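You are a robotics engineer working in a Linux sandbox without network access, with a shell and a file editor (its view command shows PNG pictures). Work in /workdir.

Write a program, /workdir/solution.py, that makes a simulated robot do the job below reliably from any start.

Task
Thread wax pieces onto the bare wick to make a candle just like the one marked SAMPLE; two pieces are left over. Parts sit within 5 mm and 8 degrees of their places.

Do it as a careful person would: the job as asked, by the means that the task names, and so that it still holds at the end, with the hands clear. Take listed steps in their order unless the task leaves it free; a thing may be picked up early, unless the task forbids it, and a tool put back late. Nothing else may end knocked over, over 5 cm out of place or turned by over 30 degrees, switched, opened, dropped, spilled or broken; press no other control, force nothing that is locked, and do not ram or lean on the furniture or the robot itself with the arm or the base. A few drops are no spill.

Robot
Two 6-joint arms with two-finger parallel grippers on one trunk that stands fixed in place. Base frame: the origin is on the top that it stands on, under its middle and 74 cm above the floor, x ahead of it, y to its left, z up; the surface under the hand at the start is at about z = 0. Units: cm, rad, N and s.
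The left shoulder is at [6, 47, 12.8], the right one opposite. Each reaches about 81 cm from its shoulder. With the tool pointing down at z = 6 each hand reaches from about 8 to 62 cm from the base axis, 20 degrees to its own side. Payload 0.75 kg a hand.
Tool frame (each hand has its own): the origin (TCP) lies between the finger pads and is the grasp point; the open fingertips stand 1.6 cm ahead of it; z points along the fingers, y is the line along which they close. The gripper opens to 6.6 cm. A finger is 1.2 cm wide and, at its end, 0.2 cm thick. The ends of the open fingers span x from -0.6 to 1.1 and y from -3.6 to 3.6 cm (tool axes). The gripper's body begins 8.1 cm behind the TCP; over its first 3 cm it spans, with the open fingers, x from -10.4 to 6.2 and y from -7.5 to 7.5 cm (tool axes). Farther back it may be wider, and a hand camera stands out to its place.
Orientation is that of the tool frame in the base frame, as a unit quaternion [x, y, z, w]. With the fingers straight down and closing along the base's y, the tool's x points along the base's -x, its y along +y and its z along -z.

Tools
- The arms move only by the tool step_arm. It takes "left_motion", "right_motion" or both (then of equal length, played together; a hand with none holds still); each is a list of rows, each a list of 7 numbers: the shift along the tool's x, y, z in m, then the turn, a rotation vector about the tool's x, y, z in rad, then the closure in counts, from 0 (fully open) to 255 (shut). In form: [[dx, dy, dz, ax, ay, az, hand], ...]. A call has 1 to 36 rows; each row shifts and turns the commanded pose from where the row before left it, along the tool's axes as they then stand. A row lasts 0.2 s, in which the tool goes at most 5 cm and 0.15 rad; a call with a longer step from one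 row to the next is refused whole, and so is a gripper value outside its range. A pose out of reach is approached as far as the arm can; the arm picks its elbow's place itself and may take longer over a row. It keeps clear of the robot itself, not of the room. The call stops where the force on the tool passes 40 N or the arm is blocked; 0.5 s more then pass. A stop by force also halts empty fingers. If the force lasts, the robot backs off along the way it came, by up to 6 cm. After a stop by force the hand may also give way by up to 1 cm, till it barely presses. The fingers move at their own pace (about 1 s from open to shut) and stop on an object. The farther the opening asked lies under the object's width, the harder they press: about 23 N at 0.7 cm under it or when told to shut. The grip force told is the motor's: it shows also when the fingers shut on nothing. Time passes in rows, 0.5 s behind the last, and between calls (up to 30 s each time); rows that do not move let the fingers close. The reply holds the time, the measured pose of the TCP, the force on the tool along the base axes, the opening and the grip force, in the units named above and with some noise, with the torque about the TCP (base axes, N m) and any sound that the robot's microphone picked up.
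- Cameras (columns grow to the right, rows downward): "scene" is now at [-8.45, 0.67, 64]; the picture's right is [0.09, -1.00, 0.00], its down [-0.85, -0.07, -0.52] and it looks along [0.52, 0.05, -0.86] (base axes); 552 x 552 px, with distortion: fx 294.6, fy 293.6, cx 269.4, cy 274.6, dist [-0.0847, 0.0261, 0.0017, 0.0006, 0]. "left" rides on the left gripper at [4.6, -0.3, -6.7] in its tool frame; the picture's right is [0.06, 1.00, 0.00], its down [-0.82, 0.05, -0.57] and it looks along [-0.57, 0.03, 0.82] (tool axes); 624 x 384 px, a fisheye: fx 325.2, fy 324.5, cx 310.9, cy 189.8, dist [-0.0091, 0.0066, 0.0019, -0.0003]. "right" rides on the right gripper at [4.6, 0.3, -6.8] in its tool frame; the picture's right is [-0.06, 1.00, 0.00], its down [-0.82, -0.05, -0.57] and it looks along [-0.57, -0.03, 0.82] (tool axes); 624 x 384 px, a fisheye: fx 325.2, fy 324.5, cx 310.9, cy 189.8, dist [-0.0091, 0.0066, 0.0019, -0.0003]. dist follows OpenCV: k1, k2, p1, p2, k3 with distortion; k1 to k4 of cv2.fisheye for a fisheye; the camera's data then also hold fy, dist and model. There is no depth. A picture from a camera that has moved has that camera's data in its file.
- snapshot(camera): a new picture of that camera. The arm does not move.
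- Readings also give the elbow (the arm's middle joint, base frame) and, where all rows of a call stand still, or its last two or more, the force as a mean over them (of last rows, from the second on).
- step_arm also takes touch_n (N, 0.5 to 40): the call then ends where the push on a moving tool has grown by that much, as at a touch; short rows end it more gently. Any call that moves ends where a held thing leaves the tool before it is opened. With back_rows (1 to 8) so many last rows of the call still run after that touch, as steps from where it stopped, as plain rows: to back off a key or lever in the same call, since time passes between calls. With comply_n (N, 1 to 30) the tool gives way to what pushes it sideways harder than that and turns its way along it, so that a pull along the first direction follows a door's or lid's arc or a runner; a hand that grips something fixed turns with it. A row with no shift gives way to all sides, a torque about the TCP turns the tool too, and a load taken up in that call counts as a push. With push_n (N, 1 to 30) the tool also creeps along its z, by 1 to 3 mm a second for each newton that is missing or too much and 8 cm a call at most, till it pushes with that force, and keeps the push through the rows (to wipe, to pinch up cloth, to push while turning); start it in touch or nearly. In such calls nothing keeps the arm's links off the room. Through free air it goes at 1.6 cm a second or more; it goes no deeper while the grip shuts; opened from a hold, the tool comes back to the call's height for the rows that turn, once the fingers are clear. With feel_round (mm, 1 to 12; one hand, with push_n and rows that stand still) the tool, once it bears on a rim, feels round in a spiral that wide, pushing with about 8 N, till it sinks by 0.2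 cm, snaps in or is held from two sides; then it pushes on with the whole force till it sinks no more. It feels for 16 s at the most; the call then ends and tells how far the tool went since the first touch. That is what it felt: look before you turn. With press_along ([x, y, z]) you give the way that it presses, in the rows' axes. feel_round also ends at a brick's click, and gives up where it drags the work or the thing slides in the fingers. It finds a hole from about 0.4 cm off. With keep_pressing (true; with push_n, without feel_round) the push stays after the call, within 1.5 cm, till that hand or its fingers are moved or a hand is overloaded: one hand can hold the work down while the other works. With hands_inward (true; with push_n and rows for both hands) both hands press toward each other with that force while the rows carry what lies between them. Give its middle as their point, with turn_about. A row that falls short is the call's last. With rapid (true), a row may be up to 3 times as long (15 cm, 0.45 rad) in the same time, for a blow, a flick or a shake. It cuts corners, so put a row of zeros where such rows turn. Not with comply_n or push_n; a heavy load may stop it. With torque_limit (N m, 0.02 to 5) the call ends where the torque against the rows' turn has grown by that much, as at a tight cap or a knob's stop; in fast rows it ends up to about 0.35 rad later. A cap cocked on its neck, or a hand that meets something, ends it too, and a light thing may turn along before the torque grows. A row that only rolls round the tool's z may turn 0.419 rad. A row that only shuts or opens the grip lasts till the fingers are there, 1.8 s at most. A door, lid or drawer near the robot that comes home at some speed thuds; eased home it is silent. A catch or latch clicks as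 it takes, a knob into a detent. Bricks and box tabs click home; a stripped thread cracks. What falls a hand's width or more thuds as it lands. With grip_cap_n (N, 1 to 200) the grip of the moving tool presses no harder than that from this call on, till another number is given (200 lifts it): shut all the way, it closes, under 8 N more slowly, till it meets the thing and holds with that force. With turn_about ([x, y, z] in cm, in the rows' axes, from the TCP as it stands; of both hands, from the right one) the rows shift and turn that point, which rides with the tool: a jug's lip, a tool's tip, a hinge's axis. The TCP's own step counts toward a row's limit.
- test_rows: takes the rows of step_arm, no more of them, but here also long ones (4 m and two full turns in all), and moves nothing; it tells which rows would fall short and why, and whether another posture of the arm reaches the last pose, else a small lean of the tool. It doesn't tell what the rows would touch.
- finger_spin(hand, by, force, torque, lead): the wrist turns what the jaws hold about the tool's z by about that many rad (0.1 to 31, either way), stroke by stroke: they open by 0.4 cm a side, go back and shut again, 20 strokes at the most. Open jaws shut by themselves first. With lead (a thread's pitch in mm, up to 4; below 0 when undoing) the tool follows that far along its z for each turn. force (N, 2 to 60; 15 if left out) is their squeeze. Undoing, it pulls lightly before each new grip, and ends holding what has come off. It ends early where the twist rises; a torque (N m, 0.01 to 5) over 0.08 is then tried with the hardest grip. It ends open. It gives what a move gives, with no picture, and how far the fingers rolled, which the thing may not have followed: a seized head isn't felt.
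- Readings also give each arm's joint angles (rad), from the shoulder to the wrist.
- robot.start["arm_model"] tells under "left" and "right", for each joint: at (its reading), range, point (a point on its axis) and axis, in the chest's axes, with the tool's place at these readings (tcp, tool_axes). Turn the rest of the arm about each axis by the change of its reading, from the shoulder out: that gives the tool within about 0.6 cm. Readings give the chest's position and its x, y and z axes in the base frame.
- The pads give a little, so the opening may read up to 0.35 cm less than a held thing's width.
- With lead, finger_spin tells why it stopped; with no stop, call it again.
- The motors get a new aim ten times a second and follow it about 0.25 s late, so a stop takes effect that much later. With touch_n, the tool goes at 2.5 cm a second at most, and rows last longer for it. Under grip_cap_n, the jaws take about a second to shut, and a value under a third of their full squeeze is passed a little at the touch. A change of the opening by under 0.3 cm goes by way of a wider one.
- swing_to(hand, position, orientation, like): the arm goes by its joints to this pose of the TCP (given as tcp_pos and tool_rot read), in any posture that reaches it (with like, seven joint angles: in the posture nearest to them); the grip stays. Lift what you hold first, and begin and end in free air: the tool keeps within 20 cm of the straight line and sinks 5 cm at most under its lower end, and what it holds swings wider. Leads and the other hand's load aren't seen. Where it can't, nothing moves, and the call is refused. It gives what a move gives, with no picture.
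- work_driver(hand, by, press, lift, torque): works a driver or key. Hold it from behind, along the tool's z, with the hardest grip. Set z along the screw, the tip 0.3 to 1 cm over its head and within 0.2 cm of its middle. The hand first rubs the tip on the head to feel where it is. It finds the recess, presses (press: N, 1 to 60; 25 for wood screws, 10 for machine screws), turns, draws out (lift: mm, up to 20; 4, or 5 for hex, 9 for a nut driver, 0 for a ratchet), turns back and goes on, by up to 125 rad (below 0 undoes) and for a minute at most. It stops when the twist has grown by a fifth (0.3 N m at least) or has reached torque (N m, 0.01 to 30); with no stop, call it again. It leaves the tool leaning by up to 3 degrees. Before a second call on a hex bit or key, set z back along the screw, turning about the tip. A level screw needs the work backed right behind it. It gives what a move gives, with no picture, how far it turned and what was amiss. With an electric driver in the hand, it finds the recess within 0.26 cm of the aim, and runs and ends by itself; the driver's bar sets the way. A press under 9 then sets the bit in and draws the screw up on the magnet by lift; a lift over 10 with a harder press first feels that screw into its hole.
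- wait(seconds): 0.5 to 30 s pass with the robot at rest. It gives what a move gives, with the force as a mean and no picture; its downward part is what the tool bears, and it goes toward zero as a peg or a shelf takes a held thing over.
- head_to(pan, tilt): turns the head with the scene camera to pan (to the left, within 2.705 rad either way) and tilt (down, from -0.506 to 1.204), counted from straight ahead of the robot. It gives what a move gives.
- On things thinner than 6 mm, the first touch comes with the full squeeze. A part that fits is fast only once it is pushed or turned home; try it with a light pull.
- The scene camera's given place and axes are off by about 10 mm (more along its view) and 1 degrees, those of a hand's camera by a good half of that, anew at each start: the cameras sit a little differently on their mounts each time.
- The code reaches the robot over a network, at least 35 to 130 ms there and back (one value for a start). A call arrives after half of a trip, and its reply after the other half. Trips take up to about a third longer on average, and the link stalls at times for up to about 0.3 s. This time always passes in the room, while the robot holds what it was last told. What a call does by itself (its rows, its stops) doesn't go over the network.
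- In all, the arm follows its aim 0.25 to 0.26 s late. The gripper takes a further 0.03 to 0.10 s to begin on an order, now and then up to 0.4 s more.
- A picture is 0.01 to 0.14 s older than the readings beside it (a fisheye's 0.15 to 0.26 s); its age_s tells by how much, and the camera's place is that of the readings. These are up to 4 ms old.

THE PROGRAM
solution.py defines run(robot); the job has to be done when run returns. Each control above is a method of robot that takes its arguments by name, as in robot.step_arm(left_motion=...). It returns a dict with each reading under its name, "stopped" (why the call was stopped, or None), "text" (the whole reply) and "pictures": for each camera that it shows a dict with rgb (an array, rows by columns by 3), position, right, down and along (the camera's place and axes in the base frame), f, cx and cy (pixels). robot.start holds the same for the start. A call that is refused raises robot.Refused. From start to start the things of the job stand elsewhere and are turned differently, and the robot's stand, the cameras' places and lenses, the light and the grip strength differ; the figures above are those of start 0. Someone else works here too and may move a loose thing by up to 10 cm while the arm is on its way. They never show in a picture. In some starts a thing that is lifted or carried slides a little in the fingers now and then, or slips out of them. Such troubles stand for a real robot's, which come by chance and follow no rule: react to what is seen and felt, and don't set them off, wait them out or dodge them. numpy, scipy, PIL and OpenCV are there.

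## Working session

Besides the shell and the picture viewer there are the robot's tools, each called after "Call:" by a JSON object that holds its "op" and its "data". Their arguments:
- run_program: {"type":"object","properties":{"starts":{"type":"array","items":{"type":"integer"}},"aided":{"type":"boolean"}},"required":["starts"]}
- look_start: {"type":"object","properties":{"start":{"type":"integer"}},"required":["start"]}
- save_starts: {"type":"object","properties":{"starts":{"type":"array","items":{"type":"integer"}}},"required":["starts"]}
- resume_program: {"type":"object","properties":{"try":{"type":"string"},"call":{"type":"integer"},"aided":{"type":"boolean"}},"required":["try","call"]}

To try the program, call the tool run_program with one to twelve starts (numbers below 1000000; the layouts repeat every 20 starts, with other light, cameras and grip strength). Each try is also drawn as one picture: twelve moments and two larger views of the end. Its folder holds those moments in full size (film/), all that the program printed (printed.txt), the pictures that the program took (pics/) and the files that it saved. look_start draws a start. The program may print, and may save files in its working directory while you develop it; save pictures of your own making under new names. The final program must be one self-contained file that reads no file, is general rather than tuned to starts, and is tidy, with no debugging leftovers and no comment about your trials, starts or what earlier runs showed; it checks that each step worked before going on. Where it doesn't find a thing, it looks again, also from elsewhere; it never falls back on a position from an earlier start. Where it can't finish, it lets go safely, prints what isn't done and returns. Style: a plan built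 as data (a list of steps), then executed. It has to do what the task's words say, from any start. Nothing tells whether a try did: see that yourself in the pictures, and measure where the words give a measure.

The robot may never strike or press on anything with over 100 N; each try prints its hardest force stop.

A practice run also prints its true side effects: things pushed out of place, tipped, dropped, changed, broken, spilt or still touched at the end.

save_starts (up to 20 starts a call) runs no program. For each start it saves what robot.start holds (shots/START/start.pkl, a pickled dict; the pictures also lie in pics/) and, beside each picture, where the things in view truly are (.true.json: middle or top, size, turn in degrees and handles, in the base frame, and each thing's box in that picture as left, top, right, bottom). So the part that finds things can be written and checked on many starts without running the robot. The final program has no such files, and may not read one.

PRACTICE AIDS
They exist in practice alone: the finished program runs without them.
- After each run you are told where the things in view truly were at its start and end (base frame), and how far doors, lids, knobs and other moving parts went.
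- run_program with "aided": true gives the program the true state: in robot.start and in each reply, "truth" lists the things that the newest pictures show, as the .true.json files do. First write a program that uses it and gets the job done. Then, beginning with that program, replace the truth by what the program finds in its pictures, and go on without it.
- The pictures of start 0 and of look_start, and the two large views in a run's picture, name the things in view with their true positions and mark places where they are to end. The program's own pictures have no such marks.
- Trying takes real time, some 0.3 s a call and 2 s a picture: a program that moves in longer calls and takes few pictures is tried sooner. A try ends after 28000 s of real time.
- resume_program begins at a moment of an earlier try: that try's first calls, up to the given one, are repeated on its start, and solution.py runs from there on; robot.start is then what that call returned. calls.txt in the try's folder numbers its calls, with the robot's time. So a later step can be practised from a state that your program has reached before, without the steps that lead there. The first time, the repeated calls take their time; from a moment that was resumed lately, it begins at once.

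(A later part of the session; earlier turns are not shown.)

```bash
cd /workdir; ls runs/002_start0 runs/002_start0/pics; cut -c1-150 runs/002_start0/printed.txt | head -75
```

```text
runs/002_start0:
calls.txt
film
film.png
log.pkl
pics
printed.txt
solution.py

runs/002_start0/pics:
000_left.json
000_left.png
000_right.json
000_right.png
000_scene.json
000_scene.png
048_right.json
048_right.png
052_left.json
052_left.png
054_left.json
054_left.png
057_left.json
057_left.png
059_left.json
059_left.png
060_scene.json
060_scene.png
062_right.json
062_right.png
064_right.json
064_right.png
zero right t 0.8 cmd [ 32.47 -13.69  26.2 ] err [0.01 0.   0.  ] [0. 0. 0.] F [-1.9, -0.6, -0.8] w 6.58 q [0.901, 0.262, 0.0, 1.11, 0.0, 1.789, 0.892]
clock: 0.8
left_tcp_pos: [36.95, 19.5, 21.52]
left_tool_rot: [0.002, 1.0, 0.007, -0.008]
left_wrist_force: [-0.4, 0.6, 0.0]
left_mean force: [0.12, -0.35, 0.14]
left_moment: [0.05, 0.09, 0.01]
left_width: 6.6
left_grip_force: 0.0
left_joint angles: [0.726, 0.201, 0.0, 1.354, 0.0, 1.607, 0.721]
left_elbow: [14.91, 39.31, 41.06]
right_tcp_pos: [32.48, -13.69, 26.2]
right_tool_rot: [-0.004, 1.0, -0.008, -0.005]
right_wrist_force: [-1.9, -0.6, -0.8]
right_mean force: [-1.07, -0.86, -1.03]
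right_moment: [0.05, -0.01, -0.01]
right_width: 6.58
right_grip_force: 0.0
right_joint angles: [0.901, 0.262, 0.0, 1.11, 0.0, 1.789, 0.892]
right_elbow: [14.33, -36.24, 40.57]
right joints allow a turn about the tool's z of: [2.094, -3.84]
chest position: [0.0, 0.0, 12.79]
chest axes: [[1.0, 0.0, 0.0], [0.0, 1.0, 0.0], [0.0, 0.0, 1.0]]
head pan, tilt: [0.087, 1.026]
dict_keys(['stopped', 'text', 'clock', 'left_tcp_pos', 'left_tool_rot', 'left_wrist_force', 'left_mean force', 'left_moment', 'left_width', 'left_grip
zero right t 1.6 cmd [ 32.47 -13.69  26.2 ] err [0.01 0.01 0.  ] [0. 0. 0.] F [-0.6, -2.2, 0.5] w 6.58 q [0.901, 0.262, 0.0, 1.11, 0.0, 1.789, 0.892] 
pose right t 4.9 cmd [ 30. -14.  26.] err [ 0.23  0.13 -0.24] [-0.2  0.4 -0.8] F [7.0, 7.9, 4.1] w 6.58 q [0.939, 0.194, 0.0, 1.223, 0.002, 1.735, -0.
zero right t 5.7 cmd [ 30. -14.  26.] err [ 0.23  0.11 -0.32] [-0.4  0.4 -0.6] F [6.5, 8.7, 4.5] w 6.58 q [0.939, 0.192, 0.0, 1.225, 0.002, 1.733, -0.
zero right t 7.2 cmd [ 30. -14.  26.] err [ 0.21  0.1  -0.3 ] [-0.2  0.4 -0.6] F [5.5, 7.5, 4.4] w 6.58 q [0.939, 0.192, 0.0, 1.227, 0.002, 1.733, -0.
s0+1 right t 8.0 cmd [ 30.15 -14.    26.  ] err [ 0.05  0.09 -0.3 ] [-0.2  0.4 -0.6] F [0.3, -0.1, -2.7] w 6.58 q [0.939, 0.192, 0.0, 1.227, 0.002, 1.
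s0+1 right t 8.7 cmd [ 30.3 -14.   26. ] err [-0.11  0.07 -0.29] [-0.4  0.4 -0.5] F [-1.3, -2.4, -4.0] w 6.58 q [0.939, 0.19, 0.0, 1.227, 0.002, 1.735
s0+1 right t 9.5 cmd [ 30.45 -14.    26.  ] err [-0.26  0.07 -0.27] [-0.2  0.4 -0.3] F [-1.6, -0.8, -3.1] w 6.58 q [0.939, 0.19, 0.0, 1.227, 0.002, 1.
s0+1 right t 10.3 cmd [ 30.6 -14.   26. ] err [-0.24  0.02 -0.12] [-0.2  0.4 -0.3] F [-4.5, -4.3, -4.2] w 6.58 q [0.934, 0.19, 0.0, 1.222, 0.002, 1.73
s0+1 right t 11.0 cmd [ 30.75 -14.    26.  ] err [-0.32 -0.01 -0.01] [-0.1  0.2 -0.3] F [-6.0, -6.8, -5.2] w 6.58 q [0.932, 0.19, 0.0, 1.218, 0.002, 1
s0+1 right t 11.8 cmd [ 30.9 -14.   26. ] err [-0.32 -0.06  0.19] [ 0.1  0.1 -0.3] F [-6.9, -7.8, -5.5] w 6.58 q [0.929, 0.19, 0.0, 1.211, 0.002, 1.74
s0-1 right t 12.6 cmd [ 30.75 -14.    26.  ] err [-0.13 -0.06  0.2 ] [ 0.1  0.1 -0.3] F [-2.0, -1.8, -0.6] w 6.58 q [0.927, 0.192, 0.0, 1.211, 0.002, 
s0-1 right t 13.3 cmd [ 30.6 -14.   26. ] err [ 0.03 -0.06  0.2 ] [ 0.1  0.1 -0.3] F [-1.7, -2.0, -0.9] w 6.58 q [0.927, 0.192, 0.0, 1.21, 0.002, 1.74
s0-1 right t 14.1 cmd [ 30.45 -14.    26.  ] err [ 0.24 -0.06  0.18] [ 0.2  0.1 -0.3] F [2.1, 3.5, 2.0] w 6.58 q [0.927, 0.192, 0.0, 1.21, 0.002, 1.73
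s0-1 right t 14.8 cmd [ 30.3 -14.   26. ] err [ 0.37 -0.03  0.17] [ 0.2  0.1 -0.3] F [4.0, 4.9, 3.7] w 6.58 q [0.929, 0.192, 0.0, 1.21, 0.002, 1.738, 
s0-1 right t 15.6 cmd [ 30.15 -14.    26.  ] err [ 0.32 -0.01 -0.15] [-0.1  0.2 -0.2] F [6.1, 6.6, 4.8] w 6.58 q [0.932, 0.192, 0.0, 1.222, 0.003, 1.7
s0-1 right t 16.4 cmd [ 30. -14.  26.] err [ 0.41  0.   -0.23] [-0.2  0.3 -0.2] F [6.4, 7.5, 4.8] w 6.58 q [0.932, 0.192, 0.0, 1.223, 0.003, 1.733, -0
s1+1 right t 17.1 cmd [ 30.   -13.85  26.  ] err [ 0.26 -0.06 -0.25] [-0.2  0.4 -0.2] F [4.6, 4.5, 1.7] w 6.58 q [0.935, 0.192, 0.0, 1.225, 0.003, 1.7
s1+1 right t 17.9 cmd [ 30.  -13.7  26. ] err [ 0.14 -0.13 -0.24] [-0.2  0.4 -0.2] F [1.3, 1.0, -0.8] w 6.58 q [0.941, 0.192, 0.0, 1.225, 0.003, 1.733
s1+1 right t 18.6 cmd [ 30.   -13.55  26.  ] err [ 0.14 -0.24 -0.16] [-0.2  0.3 -0.2] F [-2.8, -6.3, -5.2] w 6.58 q [0.941, 0.192, 0.0, 1.222, 0.003, 
s1+1 right t 19.4 cmd [ 30.  -13.4  26. ] err [ 0.12 -0.33 -0.09] [-0.1  0.2 -0.2] F [-3.8, -7.0, -4.3] w 6.58 q [0.942, 0.192, 0.0, 1.22, 0.003, 1.73
s1+1 right t 20.2 cmd [ 30.   -13.25  26.  ] err [ 0.01 -0.34  0.03] [ 0.1  0.2 -0.2] F [-4.1, -8.0, -5.1] w 6.58 q [0.946, 0.192, 0.0, 1.215, 0.003, 
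s1+1 right t 20.9 cmd [ 30.  -13.1  26. ] err [ 0.09 -0.34  0.11] [ 0.1  0.1 -0.2] F [-5.2, -8.8, -6.0] w 6.58 q [0.946, 0.197, 0.0, 1.204, 0.003, 1.7
s1-1 right t 21.7 cmd [ 30.   -13.25  26.  ] err [ 0.05 -0.16  0.11] [ 0.1  0.1 -0.2] F [-0.7, -2.6, -2.2] w 6.58 q [0.948, 0.197, 0.0, 1.204, 0.003, 
s1-1 right t 22.4 cmd [ 30.  -13.4  26. ] err [0.05 0.01 0.04] [ 0.2  0.1 -0.2] F [3.4, 5.3, 4.1] w 6.58 q [0.948, 0.197, 0.0, 1.208, 0.003, 1.737, -0
s1-1 right t 23.2 cmd [ 30.   -13.55  26.  ] err [ 0.04  0.12 -0.03] [ 0.1  0.2 -0.2] F [4.6, 6.7, 4.5] w 6.58 q [0.948, 0.197, 0.0, 1.21, 0.003, 1.73
s1-1 right t 24.0 cmd [ 30.  -13.7  26. ] err [-0.03  0.2  -0.36] [-0.2  0.4 -0.2] F [6.2, 9.5, 4.6] w 6.58 q [0.948, 0.197, 0.0, 1.222, 0.003, 1.733,
s1-1 right t 24.7 cmd [ 30.   -13.85  26.  ] err [-0.07  0.25 -0.36] [-0.3  0.5 -0.2] F [5.5, 9.3, 4.7] w 6.58 q [0.948, 0.194, 0.0, 1.225, 0.003, 1.7
s1-1 right t 25.5 cmd [ 30. -14.  26.] err [-0.04  0.32 -0.33] [-0.3  0.5 -0.3] F [6.4, 9.1, 4.1] w 6.58 q [0.946, 0.192, 0.0, 1.229, 0.003, 1.731, -0
s2+1 right t 26.3 cmd [ 30.   -14.    26.15] err [-0.03  0.24 -0.55] [-0.4  0.6 -0.3] F [2.1, 5.6, -0.6] w 6.58 q [0.944, 0.19, 0.0, 1.232, 0.003, 1.7
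s2+1 right t 27.0 cmd [ 30.  -14.   26.3] err [-0.07  0.1  -0.64] [-0.6  0.7 -0.3] F [-1.3, -0.3, -5.2] w 6.58 q [0.944, 0.19, 0.0, 1.23, 0.003, 1.738
s2+1 right t 27.8 cmd [ 30.   -14.    26.45] err [-0.06  0.05 -0.63] [-0.7  0.7 -0.3] F [-1.2, -0.9, -4.4] w 6.58 q [0.942, 0.19, 0.0, 1.225, 0.003, 1
s2+1 right t 28.5 cmd [ 30.  -14.   26.6] err [-0.1   0.05 -0.68] [-0.7  0.7 -0.3] F [-1.2, -0.8, -5.5] w 6.58 q [0.942, 0.19, 0.0, 1.222, 0.003, 1.74
s2+1 right t 29.3 cmd [ 30.   -14.    26.75] err [-0.11  0.05 -0.62] [-0.6  0.7 -0.3] F [-2.5, -1.7, -4.6] w 6.58 q [0.942, 0.19, 0.0, 1.215, 0.003, 1
s2+1 right t 30.1 cmd [ 30.  -14.   26.9] err [-0.1   0.05 -0.45] [-0.4  0.6 -0.3] F [-2.8, -3.2, -5.5] w 6.58 q [0.942, 0.188, 0.0, 1.206, 0.003, 1.7
s2-1 right t 30.8 cmd [ 30.   -14.    26.75] err [-0.08  0.08 -0.29] [-0.3  0.5 -0.3] F [2.3, 3.4, 1.3] w 6.58 q [0.942, 0.188, 0.0, 1.204, 0.003, 1.7
s2-1 right t 31.6 cmd [ 30.  -14.   26.6] err [-0.04  0.13 -0.16] [-0.2  0.4 -0.3] F [3.6, 5.7, 2.1] w 6.58 q [0.942, 0.188, 0.0, 1.204, 0.003, 1.754,
s2-1 right t 32.4 cmd [ 30.   -14.    26.45] err [ 0.    0.18 -0.16] [-0.1  0.2 -0.3] F [4.7, 7.2, 4.6] w 6.58 q [0.942, 0.188, 0.0, 1.211, 0.003, 1.7
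s2-1 right t 33.1 cmd [ 30.  -14.   26.3] err [ 0.01  0.18 -0.25] [-0.1  0.2 -0.3] F [6.7, 7.7, 4.4] w 6.58 q [0.942, 0.188, 0.0, 1.22, 0.003, 1.738, 
s2-1 right t 33.9 cmd [ 30.   -14.    26.15] err [-0.01  0.18 -0.34] [-0.3  0.5 -0.3] F [5.5, 8.2, 3.7] w 6.58 q [0.942, 0.188, 0.0, 1.227, 0.003, 1.7
s2-1 right t 34.6 cmd [ 30. -14.  26.] err [ 0.02  0.18 -0.32] [-0.3  0.5 -0.3] F [5.4, 8.3, 4.9] w 6.58 q [0.942, 0.188, 0.0, 1.232, 0.003, 1.73, -0.
taken
dict_keys(['stopped', 'text', 'taken', 'truth', 'pictures'])
pose right t 38.3 cmd [ 30. -10.  24.] err [ 0.11 -0.31  0.16] [ 0.  -0.1  0. ] F [-5.6, -9.0, -4.9] w 6.58 q [0.99, 0.286, 0.0, 1.143, 0.0, 1.71, 0.9
look left t 41.8 cmd [34. 19. 29.] err [-0.08  0.08 -0.02] [-0.2 -0.2  0.2] F [1.8, -2.1, 1.7] w 6.6 q [0.459, -0.161, 0.0, 1.742, 0.731, 1.241, -1.23
look left t 43.0 cmd [30. 14. 28.] err [ 0.1   0.07 -0.18] [-0.  -0.2 -0.3] F [6.2, -4.0, 2.0] w 6.6 q [0.661, -0.175, 0.0, 1.794, 0.682, 1.086, -1.10
pose right t 46.7 cmd [ 30. -10.  24.] err [ 0.09 -0.1   0.15] [ 0.2 -0.1 -0.6] F [-2.0, -2.4, -2.5] w 6.58 q [0.991, 0.291, 0.0, 1.136, 0.0, 1.712, -
wick left t 48.1 cmd [29.4 11.  19. ] err [ 0.08  0.28 -0.01] [-0.2 -0.2 -0.1] F [-3.7, 6.3, -4.1] w 6.6 q [0.888, 0.052, 0.0, 1.676, 0.239, 1.147, -0
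piece right t 49.8 cmd [31.3 -9.1 12. ] err [-0.28  0.21  0.59] [ 0.4 -0.2  0. ] F [0.9, 0.6, 2.9] w 6.58 q [0.99, 0.358, 0.0, 1.422, 0.0, 1.354, -0.5
piece right t 50.8 cmd [31.3 -9.1  6. ] err [-0.16  0.24  0.63] [ 0.5 -0.3 -0.2] F [0.3, 0.8, 3.1] w 6.58 q [0.988, 0.419, 0.0, 1.534, 0.0, 1.178, -0.
```

```bash
cd /workdir; cat > dev/mont.py <<'EOF'
import sys,cv2,numpy as np
def mont(ims,cols,out,scale=1):
    ims=[cv2.imread(i) if isinstance(i,str) else i for i in ims]
    h=max(i.shape[0] for i in ims); w=max(i.shape[1] for i in ims)
    ims=[cv2.copyMakeBorder(i,0,h-i.shape[0],0,w-i.shape[1],cv2.BORDER_CONSTANT) for i in ims]
    while len(ims)%cols: ims.append(ims[0]*0)
    m=np.vstack([np.hstack(ims[k:k+cols]) for k in range(0,len(ims),cols)])
    if scale!=1: m=cv2.resize(m,None,fx=scale,fy=scale,interpolation=cv2.INTER_AREA if scale<1 else cv2.INTER_CUBIC)
    cv2.imwrite(out,m)
if __name__=='__main__':
    mont(sys.argv[3:],int(sys.argv[1]),'/workdir/v/m.png',float(sys.argv[2]))
EOF
cd runs/002_start0/pics; python3 ../../../dev/mont.py 2 1.25 052_left.png 054_left.png 057_left.png 059_left.png 062_right.png 064_right.png
```

```text
(no output)
```

View /workdir/v/m.png

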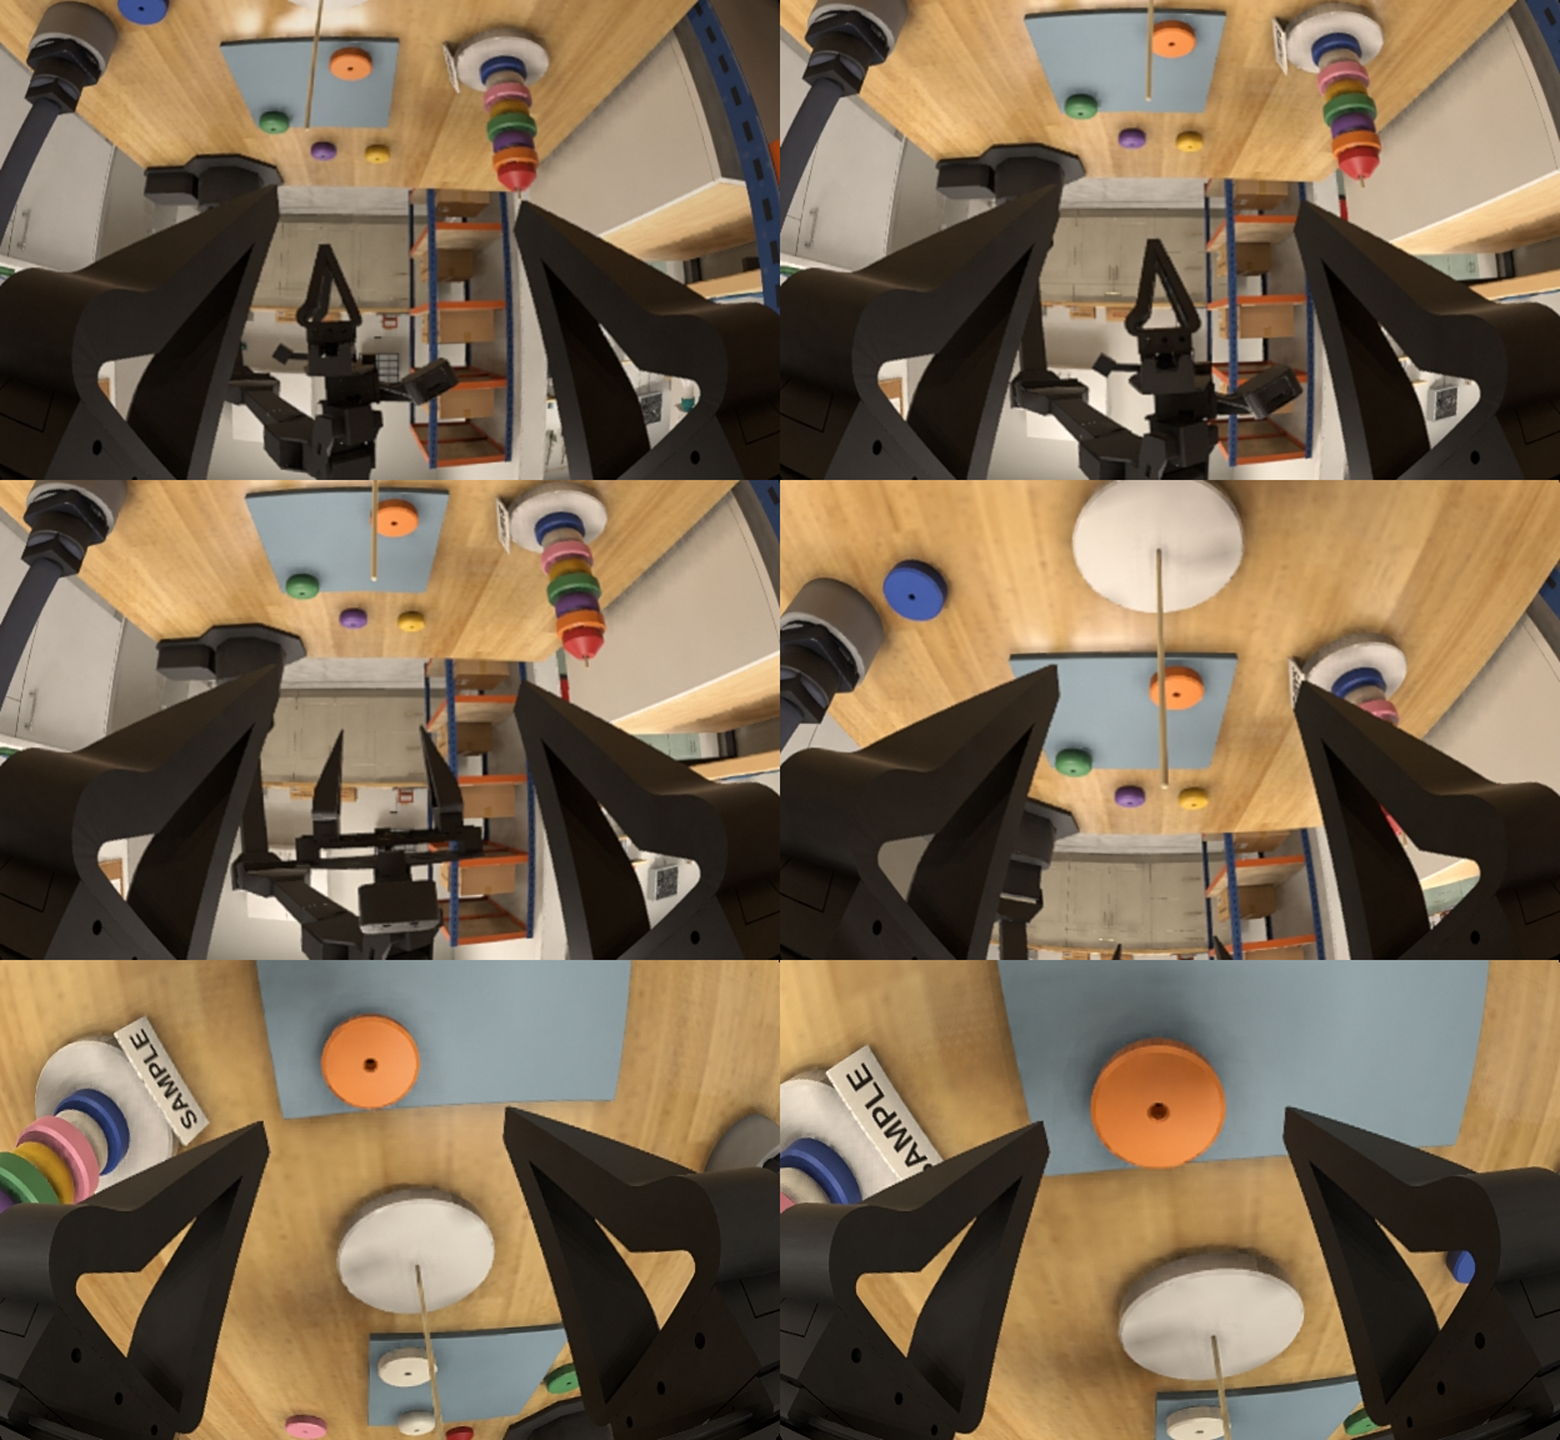

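```bash
cd /workdir/runs/002_start0/pics; python3 -c "
import cv2,sys
sys.path.insert(0,'/workdir/dev')
from mont import mont
def z(f,x,y,w,h,s): return cv2.resize(cv2.imread(f)[y:y+h,x:x+w],None,fx=s,fy=s,interpolation=cv2.INTER_CUBIC)
mont([z('064_right.png',240,55,125,120,5),z('059_left.png',288,225,31,30,20),z('054_left.png',230,180,208,200,3),z('052_left.png',350,50,125,120,5)],2,'/workdir/v/m.png')
"; cat 064_right.json 059_left.json
```

```text
{"position": [30.85, -13.47, 13.29], "right": [-0.9981, 0.0607, -0.0076], "down": [0.045, 0.8117, 0.5823], "along": [0.0415, 0.5808, -0.8129], "f": 325.2, "cx": 310.9, "cy": 189.8, "fy": 324.5, "dist": [-0.0091, 0.0066, 0.0019, -0.0003], "model": "fisheye", "age_s": 0.212}{"position": [29.07, 17.84, 23.73], "right": [0.9984, 0.0538, -0.0149], "down": [0.0429, -0.5688, 0.8214], "along": [0.0357, -0.8208, -0.5702], "f": 325.2, "cx": 310.9, "cy": 189.8, "fy": 324.5, "dist": [-0.0091, 0.0066, 0.0019, -0.0003], "model": "fisheye", "age_s": 0.217}
```

View /workdir/v/m.png

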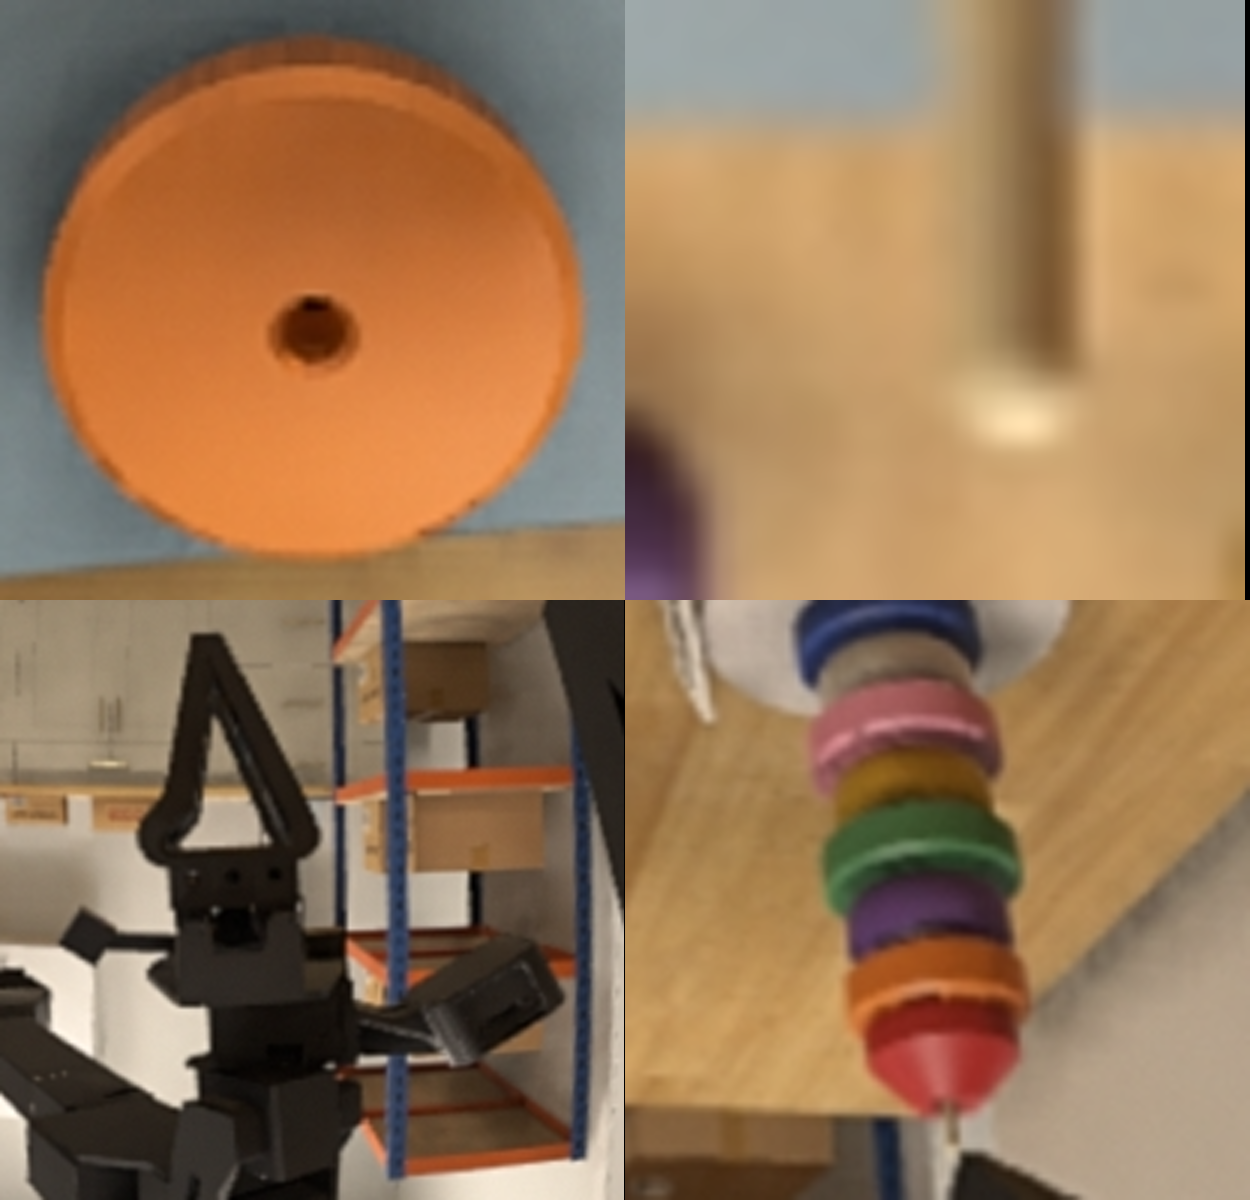

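```bash
cd /workdir; cat > dev/kin0.py <<'EOF'
import pickle,numpy as np
from scipy.spatial.transform import Rotation as Rot
J=[0,1,3,4,5,6]
class Kin:
    def __init__(s,start,side):
        m=start['arm_model'][side]
        C=np.array(start['chest position']); 
        s.at=np.array(m['at'])[J]; s.pt=np.array(m['point'])[J]+C; s.ax=np.array(m['axis'])[J]
        s.ax/=np.linalg.norm(s.ax,axis=1)[:,None]
        s.tcp=np.array(m['tcp'])+C; s.R=Rot.from_matrix(np.array(m['tool_axes']).T).as_matrix(); s.range=np.array(m['range'])[J]
    def fk(s,q):
        R=np.eye(3);t=np.zeros(3);P=[];A=[]
        for k in range(6):
            p=R@s.pt[k]+t;a=R@s.ax[k];P.append(p);A.append(a)
            Q=Rot.from_rotvec(a*(q[k]-s.at[k])).as_matrix()
            R=Q@R;t=Q@(t-p)+p
        return R@s.tcp+t,R@s.R,np.array(P),np.array(A)
    def ik(s,p,R,q):
        q=np.array(q,float)
        for i in range(30):
            p0,R0,P,A=s.fk(q)
            e=np.r_[p-p0,Rot.from_matrix(R@R0.T).as_rotvec()]
            if np.abs(e).max()<1e-6:break
            Jm=np.vstack([np.cross(A,p0-P).T,A.T])
            q=q+np.linalg.solve(Jm,e)
        return q
EOF
cd dev; python3 -c "
from kin0 import *
np.set_printoptions(suppress=True,linewidth=200,precision=1)
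st=pickle.load(open('../shots/0/start.pkl','rb'))
log=pickle.load(open('../runs/002_start0/log.pkl','rb'))
K={s:Kin(st,s) for s in ['left','right']}
q0=None
for tag,side,cp,cR,r in log:
    if tag.startswith('snap'):continue
    k=K[side];qr=np.array(r[side+'_joint angles'])[J]
    p=np.array(r[side+'_tcp_pos']);R=Rot.from_quat(r[side+'_tool_rot']).as_matrix()
    qm=k.ik(p,R,qr);qc=k.ik(cp,cR,qr)
    if tag=='pose':q0=qc
    if q0 is None: continue
    print(tag,(qc-q0)*1000,(qc-qm)*1000,(qc-qr)*1000,(k.fk(qr)[0]-p).round(2)*10)
"
```

```text
pose [0. 0. 0. 0. 0. 0.] [  4.2 -13.3  10.3  -3.3  -4.6 -10.4] [  3.1 -15.9  12.1  -2.5  -5.9 -11.5] [-0.   0.5 -0.5]
zero [ 0.  0. -0.  0.  0.  0.] [  3.7 -14.    8.5  -1.6  -4.4  -7.8] [  3.1 -13.9  10.1  -2.5  -3.9  -9.5] [-0.1  0.5  0.5]
zero [ 0.  0. -0.  0.  0.  0.] [  4.3 -11.6   5.9  -3.3  -1.9  -7.5] [  3.1 -13.9   8.1  -2.5  -3.9  -9.5] [-0.1  0.4 -0.3]
s0+1 [-3.   3.3 -4.6 -0.   1.3 -3. ] [  1.3  -7.8   0.6  -3.3  -0.4 -10.6] [  0.2 -10.6   3.6  -2.5  -2.7 -11.5] [-0.   0.5 -0.3]
s0+1 [-5.9  6.7 -9.2 -0.   2.5 -5.9] [ -2.4  -5.4  -2.4  -1.6  -2.1 -11.1] [ -2.8  -5.2  -1.1  -2.5  -3.4 -12.4] [-0.3  0.1  0.4]
s0+1 [ -8.9  10.  -13.8  -0.    3.8  -8.9] [ -4.5  -0.4  -8.6  -3.3   1.4 -10.7] [ -5.7  -1.9  -5.7  -2.5  -2.1 -10.4] [-0.3  0.1  0.2]
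s0+1 [-11.8  13.4 -18.5  -0.    5.1 -11.8] [-3.4 -0.2 -3.8 -3.2 -3.6 -9.6] [-3.7  1.5 -5.4 -2.5 -2.8 -9.3] [-0.1 -0.3  0.2]
s0+1 [-14.7  16.8 -23.3  -0.    6.5 -14.7] [ -4.8   4.8  -7.1  -2.6  -1.4 -10.9] [-4.6  4.9 -6.1 -2.5 -1.5 -9.2] [0.2 0.  0.3]
s0+1 [-17.6  20.2 -28.   -0.    7.8 -17.6] [ -4.4   8.1  -4.9  -2.   -2.9 -10.4] [ -4.5   8.3  -3.9  -2.5  -3.1 -10.1] [-0.1  0.2  0.4]
s0-1 [-14.7  16.8 -23.3  -0.    6.5 -14.7] [-0.7  3.7  1.6 -2.  -5.  -6.7] [ 0.4  2.9  0.9 -2.5 -4.5 -5.2] [ 0.4 -0.1 -0.5]
s0-1 [-11.8  13.4 -18.5  -0.    5.1 -11.8] [ 2.4  0.1  6.6 -2.  -6.4 -3.6] [ 3.3 -0.5  6.6 -2.5 -5.8 -2.3] [ 0.3 -0.  -0.3]
s0-1 [ -8.9  10.  -13.8  -0.    3.8  -8.9] [ 7.3 -2.8 10.  -3.7 -4.6  1.1] [ 6.3 -3.9 11.3 -2.5 -5.1  0.6] [-0.   0.3 -0.1]
s0-1 [-5.9  6.7 -9.2 -0.   2.5 -5.9] [ 9.4 -6.6 14.8 -3.7 -5.7  3.2] [ 7.2 -7.2 15.9 -2.5 -6.4  3.6] [-0.5  0.5  0. ]
s0-1 [-3.   3.3 -4.6 -0.   1.3 -3. ] [ 7.7 -8.7  7.  -2.6 -1.9  4.4] [  7.2 -10.6   8.6  -3.5  -4.7   4.5] [-0.4  0.2 -0.3]
s0-1 [ 0. -0.  0. -0. -0.  0.] [  9.5 -12.    8.8  -2.9  -2.4   6.2] [ 10.1 -13.9  12.1  -3.5  -3.9   5.5] [0.4 0.3 0.2]
s1+1 [ 2.2  4.6 -6.3  0.   1.7  2.2] [ 7.5 -8.2  2.8 -3.2 -2.3  4.2] [ 9.3 -9.3  3.8 -3.5 -2.2  4.6] [ 0.7 -0.1 -0.2]
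s1+1 [  4.3   9.1 -12.6   0.    3.5   4.3] [ 6.2 -3.4 -3.4 -3.3 -0.8  2.8] [ 5.4 -4.8 -2.5 -3.5 -0.4  2.8] [-0.1  0.5 -0.3]
s1+1 [  6.4  13.7 -19.    0.    5.3   6.4] [ 7.6  1.  -6.8 -3.   0.2  4.3] [ 7.5 -0.2 -5.9 -3.5 -0.6  3.9] [-0.   0.2 -0.2]
s1+1 [  8.5  18.4 -25.5   0.    7.1   8.5] [  8.3   5.3 -10.4  -2.6   1.5   5.1] [  8.7   4.5 -10.3  -3.5   1.2   4. ] [ 0.   0.1 -0.3]
s1+1 [ 10.6  23.  -32.    0.    8.9  10.6] [  7.1   9.1 -11.7  -4.3   1.3   3.5] [  6.8   9.1 -11.8  -3.5   3.    2.1] [ 0.2  0.2 -0. ]
s1+1 [ 12.7  27.7 -38.5   0.   10.8  12.7] [ 7.5  8.1 -7.6 -2.  -0.1  4.3] [ 8.9  8.8 -7.4 -3.5  1.9  4.2] [0.4 0.1 0.4]
s1-1 [ 10.6  23.  -32.    0.    8.9  10.6] [ 4.2  3.4 -1.  -2.  -2.   1. ] [ 4.8  4.1 -0.8 -3.5  0.   1.1] [0.2 0.3 0.4]
s1-1 [  8.5  18.4 -25.5   0.    7.1   8.5] [ 2.6  0.3  0.9 -3.7  1.4 -0.8] [ 2.7 -0.5  1.7 -3.5 -0.8 -1. ] [-0.1 -0.2 -0.1]
s1-1 [  6.4  13.7 -19.    0.    5.3   6.4] [ 1.2 -5.4  6.5 -4.3 -2.4 -2.4] [ 0.5 -5.2  6.1 -3.5 -2.6 -3.1] [-0.2 -0.1 -0. ]
s1-1 [  4.3   9.1 -12.6   0.    3.5   4.3] [-1.8 -9.   0.4 -3.3  1.1 -5.2] [-1.6 -9.8  0.5 -3.5 -0.4 -5.2] [-0.1 -0.2 -0.3]
s1-1 [ 2.2  4.6 -6.3  0.   1.7  2.2] [ -3.2 -11.1   3.3  -3.7  -1.7  -6.6] [ -3.7 -11.3   3.8  -3.5  -0.2  -7.4] [0.1 0.4 0.1]
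s1-1 [-0. -0.  0. -0. -0. -0.] [ -3.6 -14.1   8.3  -3.7  -3.8  -9.8] [ -3.9 -13.9   6.1  -3.5  -1.9  -9.5] [-0.1  0.1 -0.6]
s2+1 [-0.   0.9 -6.3 -0.   5.4 -0. ] [ -2.1 -12.   -2.   -4.    2.5  -8.4] [ -1.9 -11.   -3.2  -3.5   3.5  -8.5] [ 0.1 -0.2  0.1]
s2+1 [ -0.    1.9 -12.7  -0.   10.8  -0. ] [-0.6 -9.2 -8.9 -4.6  2.7 -7. ] [ -1.9 -10.   -7.6  -3.5   1.9  -6.5] [-0.2  0.3  0.1]
s2+1 [ -0.    2.8 -19.1  -0.   16.3  -0. ] [-0.5 -9.6 -8.1 -2.9 -0.1 -6.6] [ 0.1 -9.1 -9.  -3.5  1.4 -6.5] [ 0.2 -0.  -0. ]
s2+1 [ -0.    3.8 -25.6  -0.   21.7  -0. ] [ -1.3  -8.3 -11.6  -2.9   2.1  -7.4] [  0.1  -8.  -12.5  -3.5   3.8  -6.5] [ 0.5 -0.1 -0.2]
s2+1 [ -0.    4.9 -32.1  -0.   27.2  -0. ] [ -0.7  -6.6 -11.9  -4.6   3.   -7.1] [  0.1  -7.  -12.   -3.5   2.3  -6.5] [ 0.4 -0.4 -0.2]
s2+1 [  0.    6.  -38.7  -0.   32.7  -0. ] [-0.8 -4.9 -8.5 -4.   1.9 -7.2] [ 0.1 -3.9 -9.6 -3.5  2.8 -6.5] [ 0.3 -0.4  0.1]
s2-1 [  0.    4.9 -32.1  -0.   27.2  -0. ] [-1.  -5.9 -1.7 -3.6 -2.  -7.3] [ 0.1 -5.  -1.  -3.5 -1.7 -6.5] [ 0.4 -0.3  0.6]
s2-1 [  0.    3.8 -25.6  -0.   21.7  -0. ] [-1.1 -7.8  5.3 -3.3 -5.1 -7.3] [ 0.1 -6.   5.5 -3.5 -3.2 -6.5] [ 0.5 -0.1  0.8]
s2-1 [  0.    2.8 -19.1  -0.   16.3  -0. ] [-1.3 -7.2  4.5 -2.7 -1.  -7.4] [ 0.1 -7.1  5.  -3.5 -1.6 -6.5] [ 0.3 -0.3  0.2]
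s2-1 [  0.    1.9 -12.7  -0.   10.8  -0. ] [-1.1 -6.9  1.  -2.7  2.2 -7.2] [ 0.1 -8.   2.4 -3.5  1.9 -6.5] [ 0.5  0.1 -0.1]
s2-1 [-0.   0.9 -6.3 -0.   5.4 -0. ] [ -1.  -10.4   2.8  -3.6  -2.   -7.3] [ 0.1 -9.   1.8 -3.5 -0.5 -6.5] [ 0.4 -0.3  0.3]
s2-1 [-0.  0. -0.  0.  0.  0.] [ -0.4 -11.2   4.6  -3.6  -3.   -6.7] [ 0.1 -9.9  3.1 -3.5 -0.9 -6.5] [ 0.2 -0.1  0.1]
pose [0. 0. 0. 0. 0. 0.] [ 5.2  7.9 -6.4  1.7 -0.5  5.4] [ 5.3  8.3 -6.8  0.6  1.5  4.6] [0.  0.3 0. ]
look [ -535.2  -449.3   596.7   730.7  -465.2 -2233.9] [ 0.8  7.  -9.2 -1.6  6.7  1.5] [ 1.2  6.  -9.1  0.3  5.3 -0.2] [ 0.1  0.3 -0.6]
look [ -328.8  -471.8   653.3   677.6  -625.  -2086.9] [ 4.2 -1.9 -4.1 -4.   1.3 13.9] [ 5.5 -2.5 -4.5 -3.8  0.5 12.7] [ 0.4  0.4 -0.5]
pose [0. 0. 0. 0. 0. 0.] [ 3.5  4.  -0.9 -1.1  1.2 -8. ] [ 4.5  3.1  0.5 -0.5 -0.3 -7.2] [ 0.5 -0.3  0. ]
wick [-100.6 -233.7  527.8  236.4 -560.3 -168.1] [  6.6   7.9 -11.1  -3.    5.7  11.3] [  6.8   8.4 -11.7  -3.1   4.4  11.8] [-0.2  0.4 -0. ]
piece [ -13.2   72.9  292.2    0.  -365.1  -13. ] [-7.5  9.3  5.7 -0.3 -6.7 -7.4] [-7.7  9.   6.7 -0.5 -7.3 -8.2] [-0.   0.2  0.1]
piece [ -13.2  135.4  402.4    0.  -537.9  -13. ] [-5.9 10.9  4.8  0.1 -5.5 -8.7] [-5.7 10.5  4.9 -0.5 -4.1 -6.1] [ 0.1  0.3 -0.1]
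```

```bash
cd /workdir/dev; cat > cam0.py <<'EOF'
import numpy as np,cv2
class Cam:
    def __init__(s,pic):
        s.rgb=pic['rgb']; s.pos=np.array(pic['position'],float)
        u,_,vt=np.linalg.svd(np.array([pic['right'],pic['down'],pic['along']],float).T); s.R=u@vt
        s.f=np.array([pic['f'],pic.get('fy',pic['f'])]); s.c=np.array([pic['cx'],pic['cy']]); s.k=np.array(pic['dist'],float); s.fish=pic['model']=='fisheye'
    def px(s,X):
        X=np.asarray(X,float);k=s.k
        if s.fish:
            r=np.hypot(X[...,0],X[...,1])+1e-12;t=np.arctan2(r,X[...,2]);t2=t*t
            d=t*(1+t2*(k[0]+t2*(k[1]+t2*(k[2]+t2*k[3]))))
            return X[...,:2]*(d/r)[...,None]*s.f+s.c
        x,y=X[...,0]/X[...,2],X[...,1]/X[...,2];r2=x*x+y*y;g=1+r2*(k[0]+r2*(k[1]+r2*k[4]))
        return np.stack([x*g+2*k[2]*x*y+k[3]*(r2+2*x*x),y*g+k[2]*(r2+2*y*y)+2*k[3]*x*y],-1)*s.f+s.c
    def proj(s,P): return s.px((np.asarray(P)-s.pos)@s.R)
EOF
python3 -c "
from kin0 import *; from cam0 import *
log=pickle.load(open('../runs/002_start0/log.pkl','rb'))
sn=[l for l in log if l[0].startswith('snap')]
out=[]
for idx,u,v,Rt in [(2,[-1,0,0],[0,0,-1],0),(3,[1,0,0],[0,0,-1],1)]:
    c=Cam(sn[idx][4]['pictures']['left'])
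    xs=np.linspace(-14,14,700);zs=np.linspace(-26,6,800)
    X,Z=np.meshgrid(xs,zs)
    P=np.array([30.1,-10.2,24.15])+X[...,None]*np.array(u)+Z[...,None]*np.array(v)
    uv=c.proj(P).astype(np.float32)
    im=cv2.remap((255*(c.rgb[:,:,::-1]/255.)**.6).astype(np.uint8),uv[...,0],uv[...,1],cv2.INTER_CUBIC)
    for x in range(-14,15,2):
        cv2.line(im,(int((x+14)*25),0),(int((x+14)*25),800),(0,255,255) if x else (0,0,255),1);cv2.putText(im,str(x),(int((x+14)*25),790),0,.4,(0,0,255))
    for z in range(-26,7,2):
        cv2.line(im,(0,int((z+26)*25)),(700,int((z+26)*25)),(0,255,255) if z else (0,0,255),1);cv2.putText(im,str(z),(0,int((z+26)*25)),0,.4,(0,0,255))
    out.append(im)
cv2.imwrite('../v/m.png',np.hstack(out))
"
```

```text
(no output)
```

View /workdir/v/m.png

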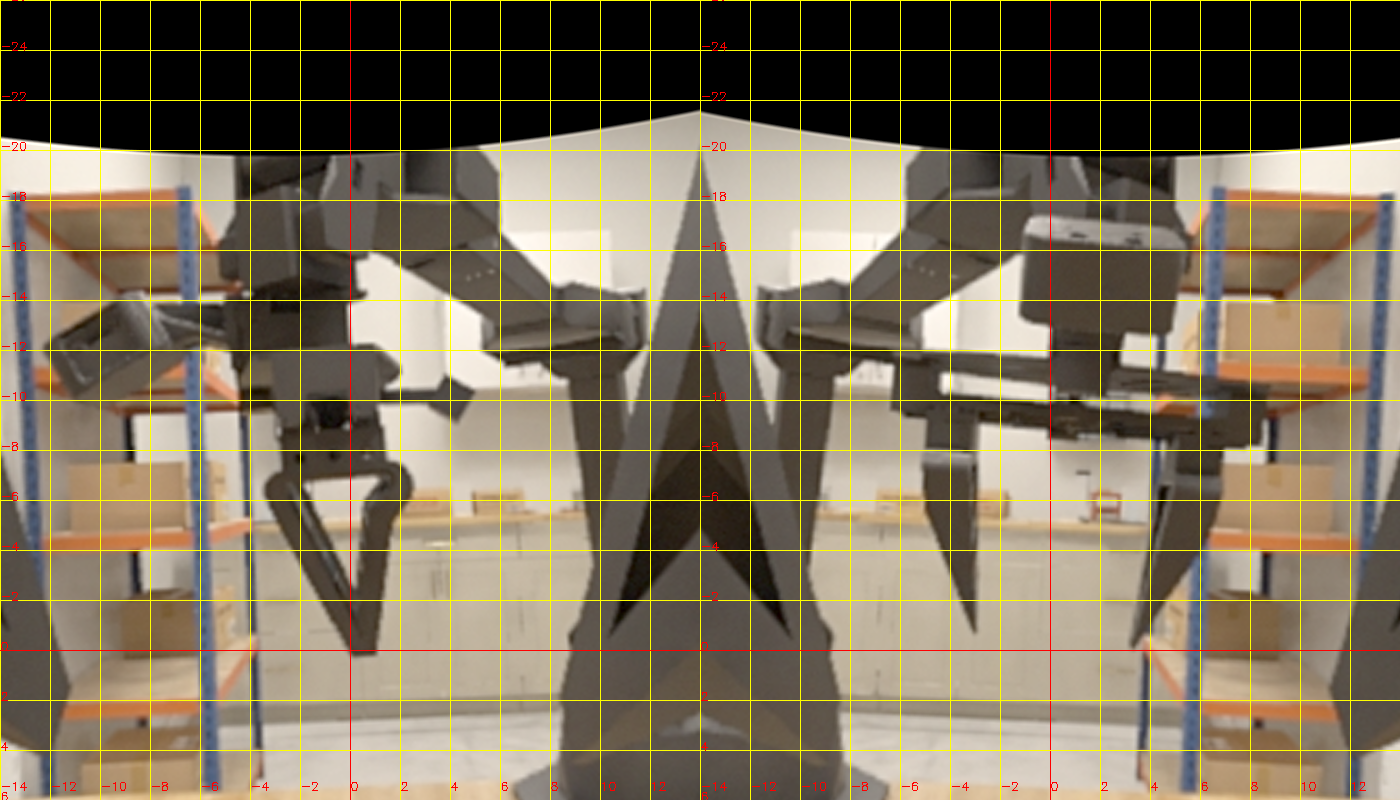

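Call:
{"op": "save_starts", "data": {"starts": [20,21,22,23,24,25,26,27,28,29,30,31,32,33,34,35,36,37,38,39]}}

```text
shots/20: start.pkl, pics/000_scene.true.json, pics/000_right.true.json, pics/000_left.true.json
shots/21: start.pkl, pics/000_scene.true.json, pics/000_right.true.json, pics/000_left.true.json
shots/22: start.pkl, pics/000_scene.true.json, pics/000_right.true.json, pics/000_left.true.json
shots/23: start.pkl, pics/000_scene.true.json, pics/000_right.true.json, pics/000_left.true.json
shots/24: start.pkl, pics/000_scene.true.json, pics/000_right.true.json, pics/000_left.true.json
shots/25: start.pkl, pics/000_scene.true.json, pics/000_right.true.json, pics/000_left.true.json
shots/26: start.pkl, pics/000_scene.true.json, pics/000_right.true.json, pics/000_left.true.json
shots/27: start.pkl, pics/000_scene.true.json, pics/000_right.true.json, pics/000_left.true.json
shots/28: start.pkl, pics/000_scene.true.json, pics/000_right.true.json, pics/000_left.true.json
shots/29: start.pkl, pics/000_scene.true.json, pics/000_right.true.json, pics/000_left.true.json
shots/30: start.pkl, pics/000_scene.true.json, pics/000_right.true.json, pics/000_left.true.json
shots/31: start.pkl, pics/000_scene.true.json, pics/000_right.true.json, pics/000_left.true.json
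shots/32: start.pkl, pics/000_scene.true.json, pics/000_right.true.json, pics/000_left.true.json
shots/33: start.pkl, pics/000_scene.true.json, pics/000_right.true.json, pics/000_left.true.json
shots/34: start.pkl, pics/000_scene.true.json, pics/000_right.true.json, pics/000_left.true.json
shots/35: start.pkl, pics/000_scene.true.json, pics/000_right.true.json, pics/000_left.true.json
shots/36: start.pkl, pics/000_scene.true.json, pics/000_right.true.json, pics/000_left.true.json
shots/37: start.pkl, pics/000_scene.true.json, pics/000_right.true.json, pics/000_left.true.json
shots/38: start.pkl, pics/000_scene.true.json, pics/000_right.true.json, pics/000_left.true.json
shots/39: start.pkl, pics/000_scene.true.json, pics/000_right.true.json, pics/000_left.true.json
```

Call:
{"op": "save_starts", "data": {"starts": [40,41,42,43,44,45,46,47,48,49,50,51,52,53,54,55,56,57,58,59]}}

```text
shots/40: start.pkl, pics/000_scene.true.json, pics/000_right.true.json, pics/000_left.true.json
shots/41: start.pkl, pics/000_scene.true.json, pics/000_right.true.json, pics/000_left.true.json
shots/42: start.pkl, pics/000_scene.true.json, pics/000_right.true.json, pics/000_left.true.json
shots/43: start.pkl, pics/000_scene.true.json, pics/000_right.true.json, pics/000_left.true.json
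shots/44: start.pkl, pics/000_scene.true.json, pics/000_right.true.json, pics/000_left.true.json
shots/45: start.pkl, pics/000_scene.true.json, pics/000_right.true.json, pics/000_left.true.json
shots/46: start.pkl, pics/000_scene.true.json, pics/000_right.true.json, pics/000_left.true.json
shots/47: start.pkl, pics/000_scene.true.json, pics/000_right.true.json, pics/000_left.true.json
shots/48: start.pkl, pics/000_scene.true.json, pics/000_right.true.json, pics/000_left.true.json
shots/49: start.pkl, pics/000_scene.true.json, pics/000_right.true.json, pics/000_left.true.json
shots/50: start.pkl, pics/000_scene.true.json, pics/000_right.true.json, pics/000_left.true.json
shots/51: start.pkl, pics/000_scene.true.json, pics/000_right.true.json, pics/000_left.true.json
shots/52: start.pkl, pics/000_scene.true.json, pics/000_right.true.json, pics/000_left.true.json
shots/53: start.pkl, pics/000_scene.true.json, pics/000_right.true.json, pics/000_left.true.json
shots/54: start.pkl, pics/000_scene.true.json, pics/000_right.true.json, pics/000_left.true.json
shots/55: start.pkl, pics/000_scene.true.json, pics/000_right.true.json, pics/000_left.true.json
shots/56: start.pkl, pics/000_scene.true.json, pics/000_right.true.json, pics/000_left.true.json
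shots/57: start.pkl, pics/000_scene.true.json, pics/000_right.true.json, pics/000_left.true.json
shots/58: start.pkl, pics/000_scene.true.json, pics/000_right.true.json, pics/000_left.true.json
shots/59: start.pkl, pics/000_scene.true.json, pics/000_right.true.json, pics/000_left.true.json
```

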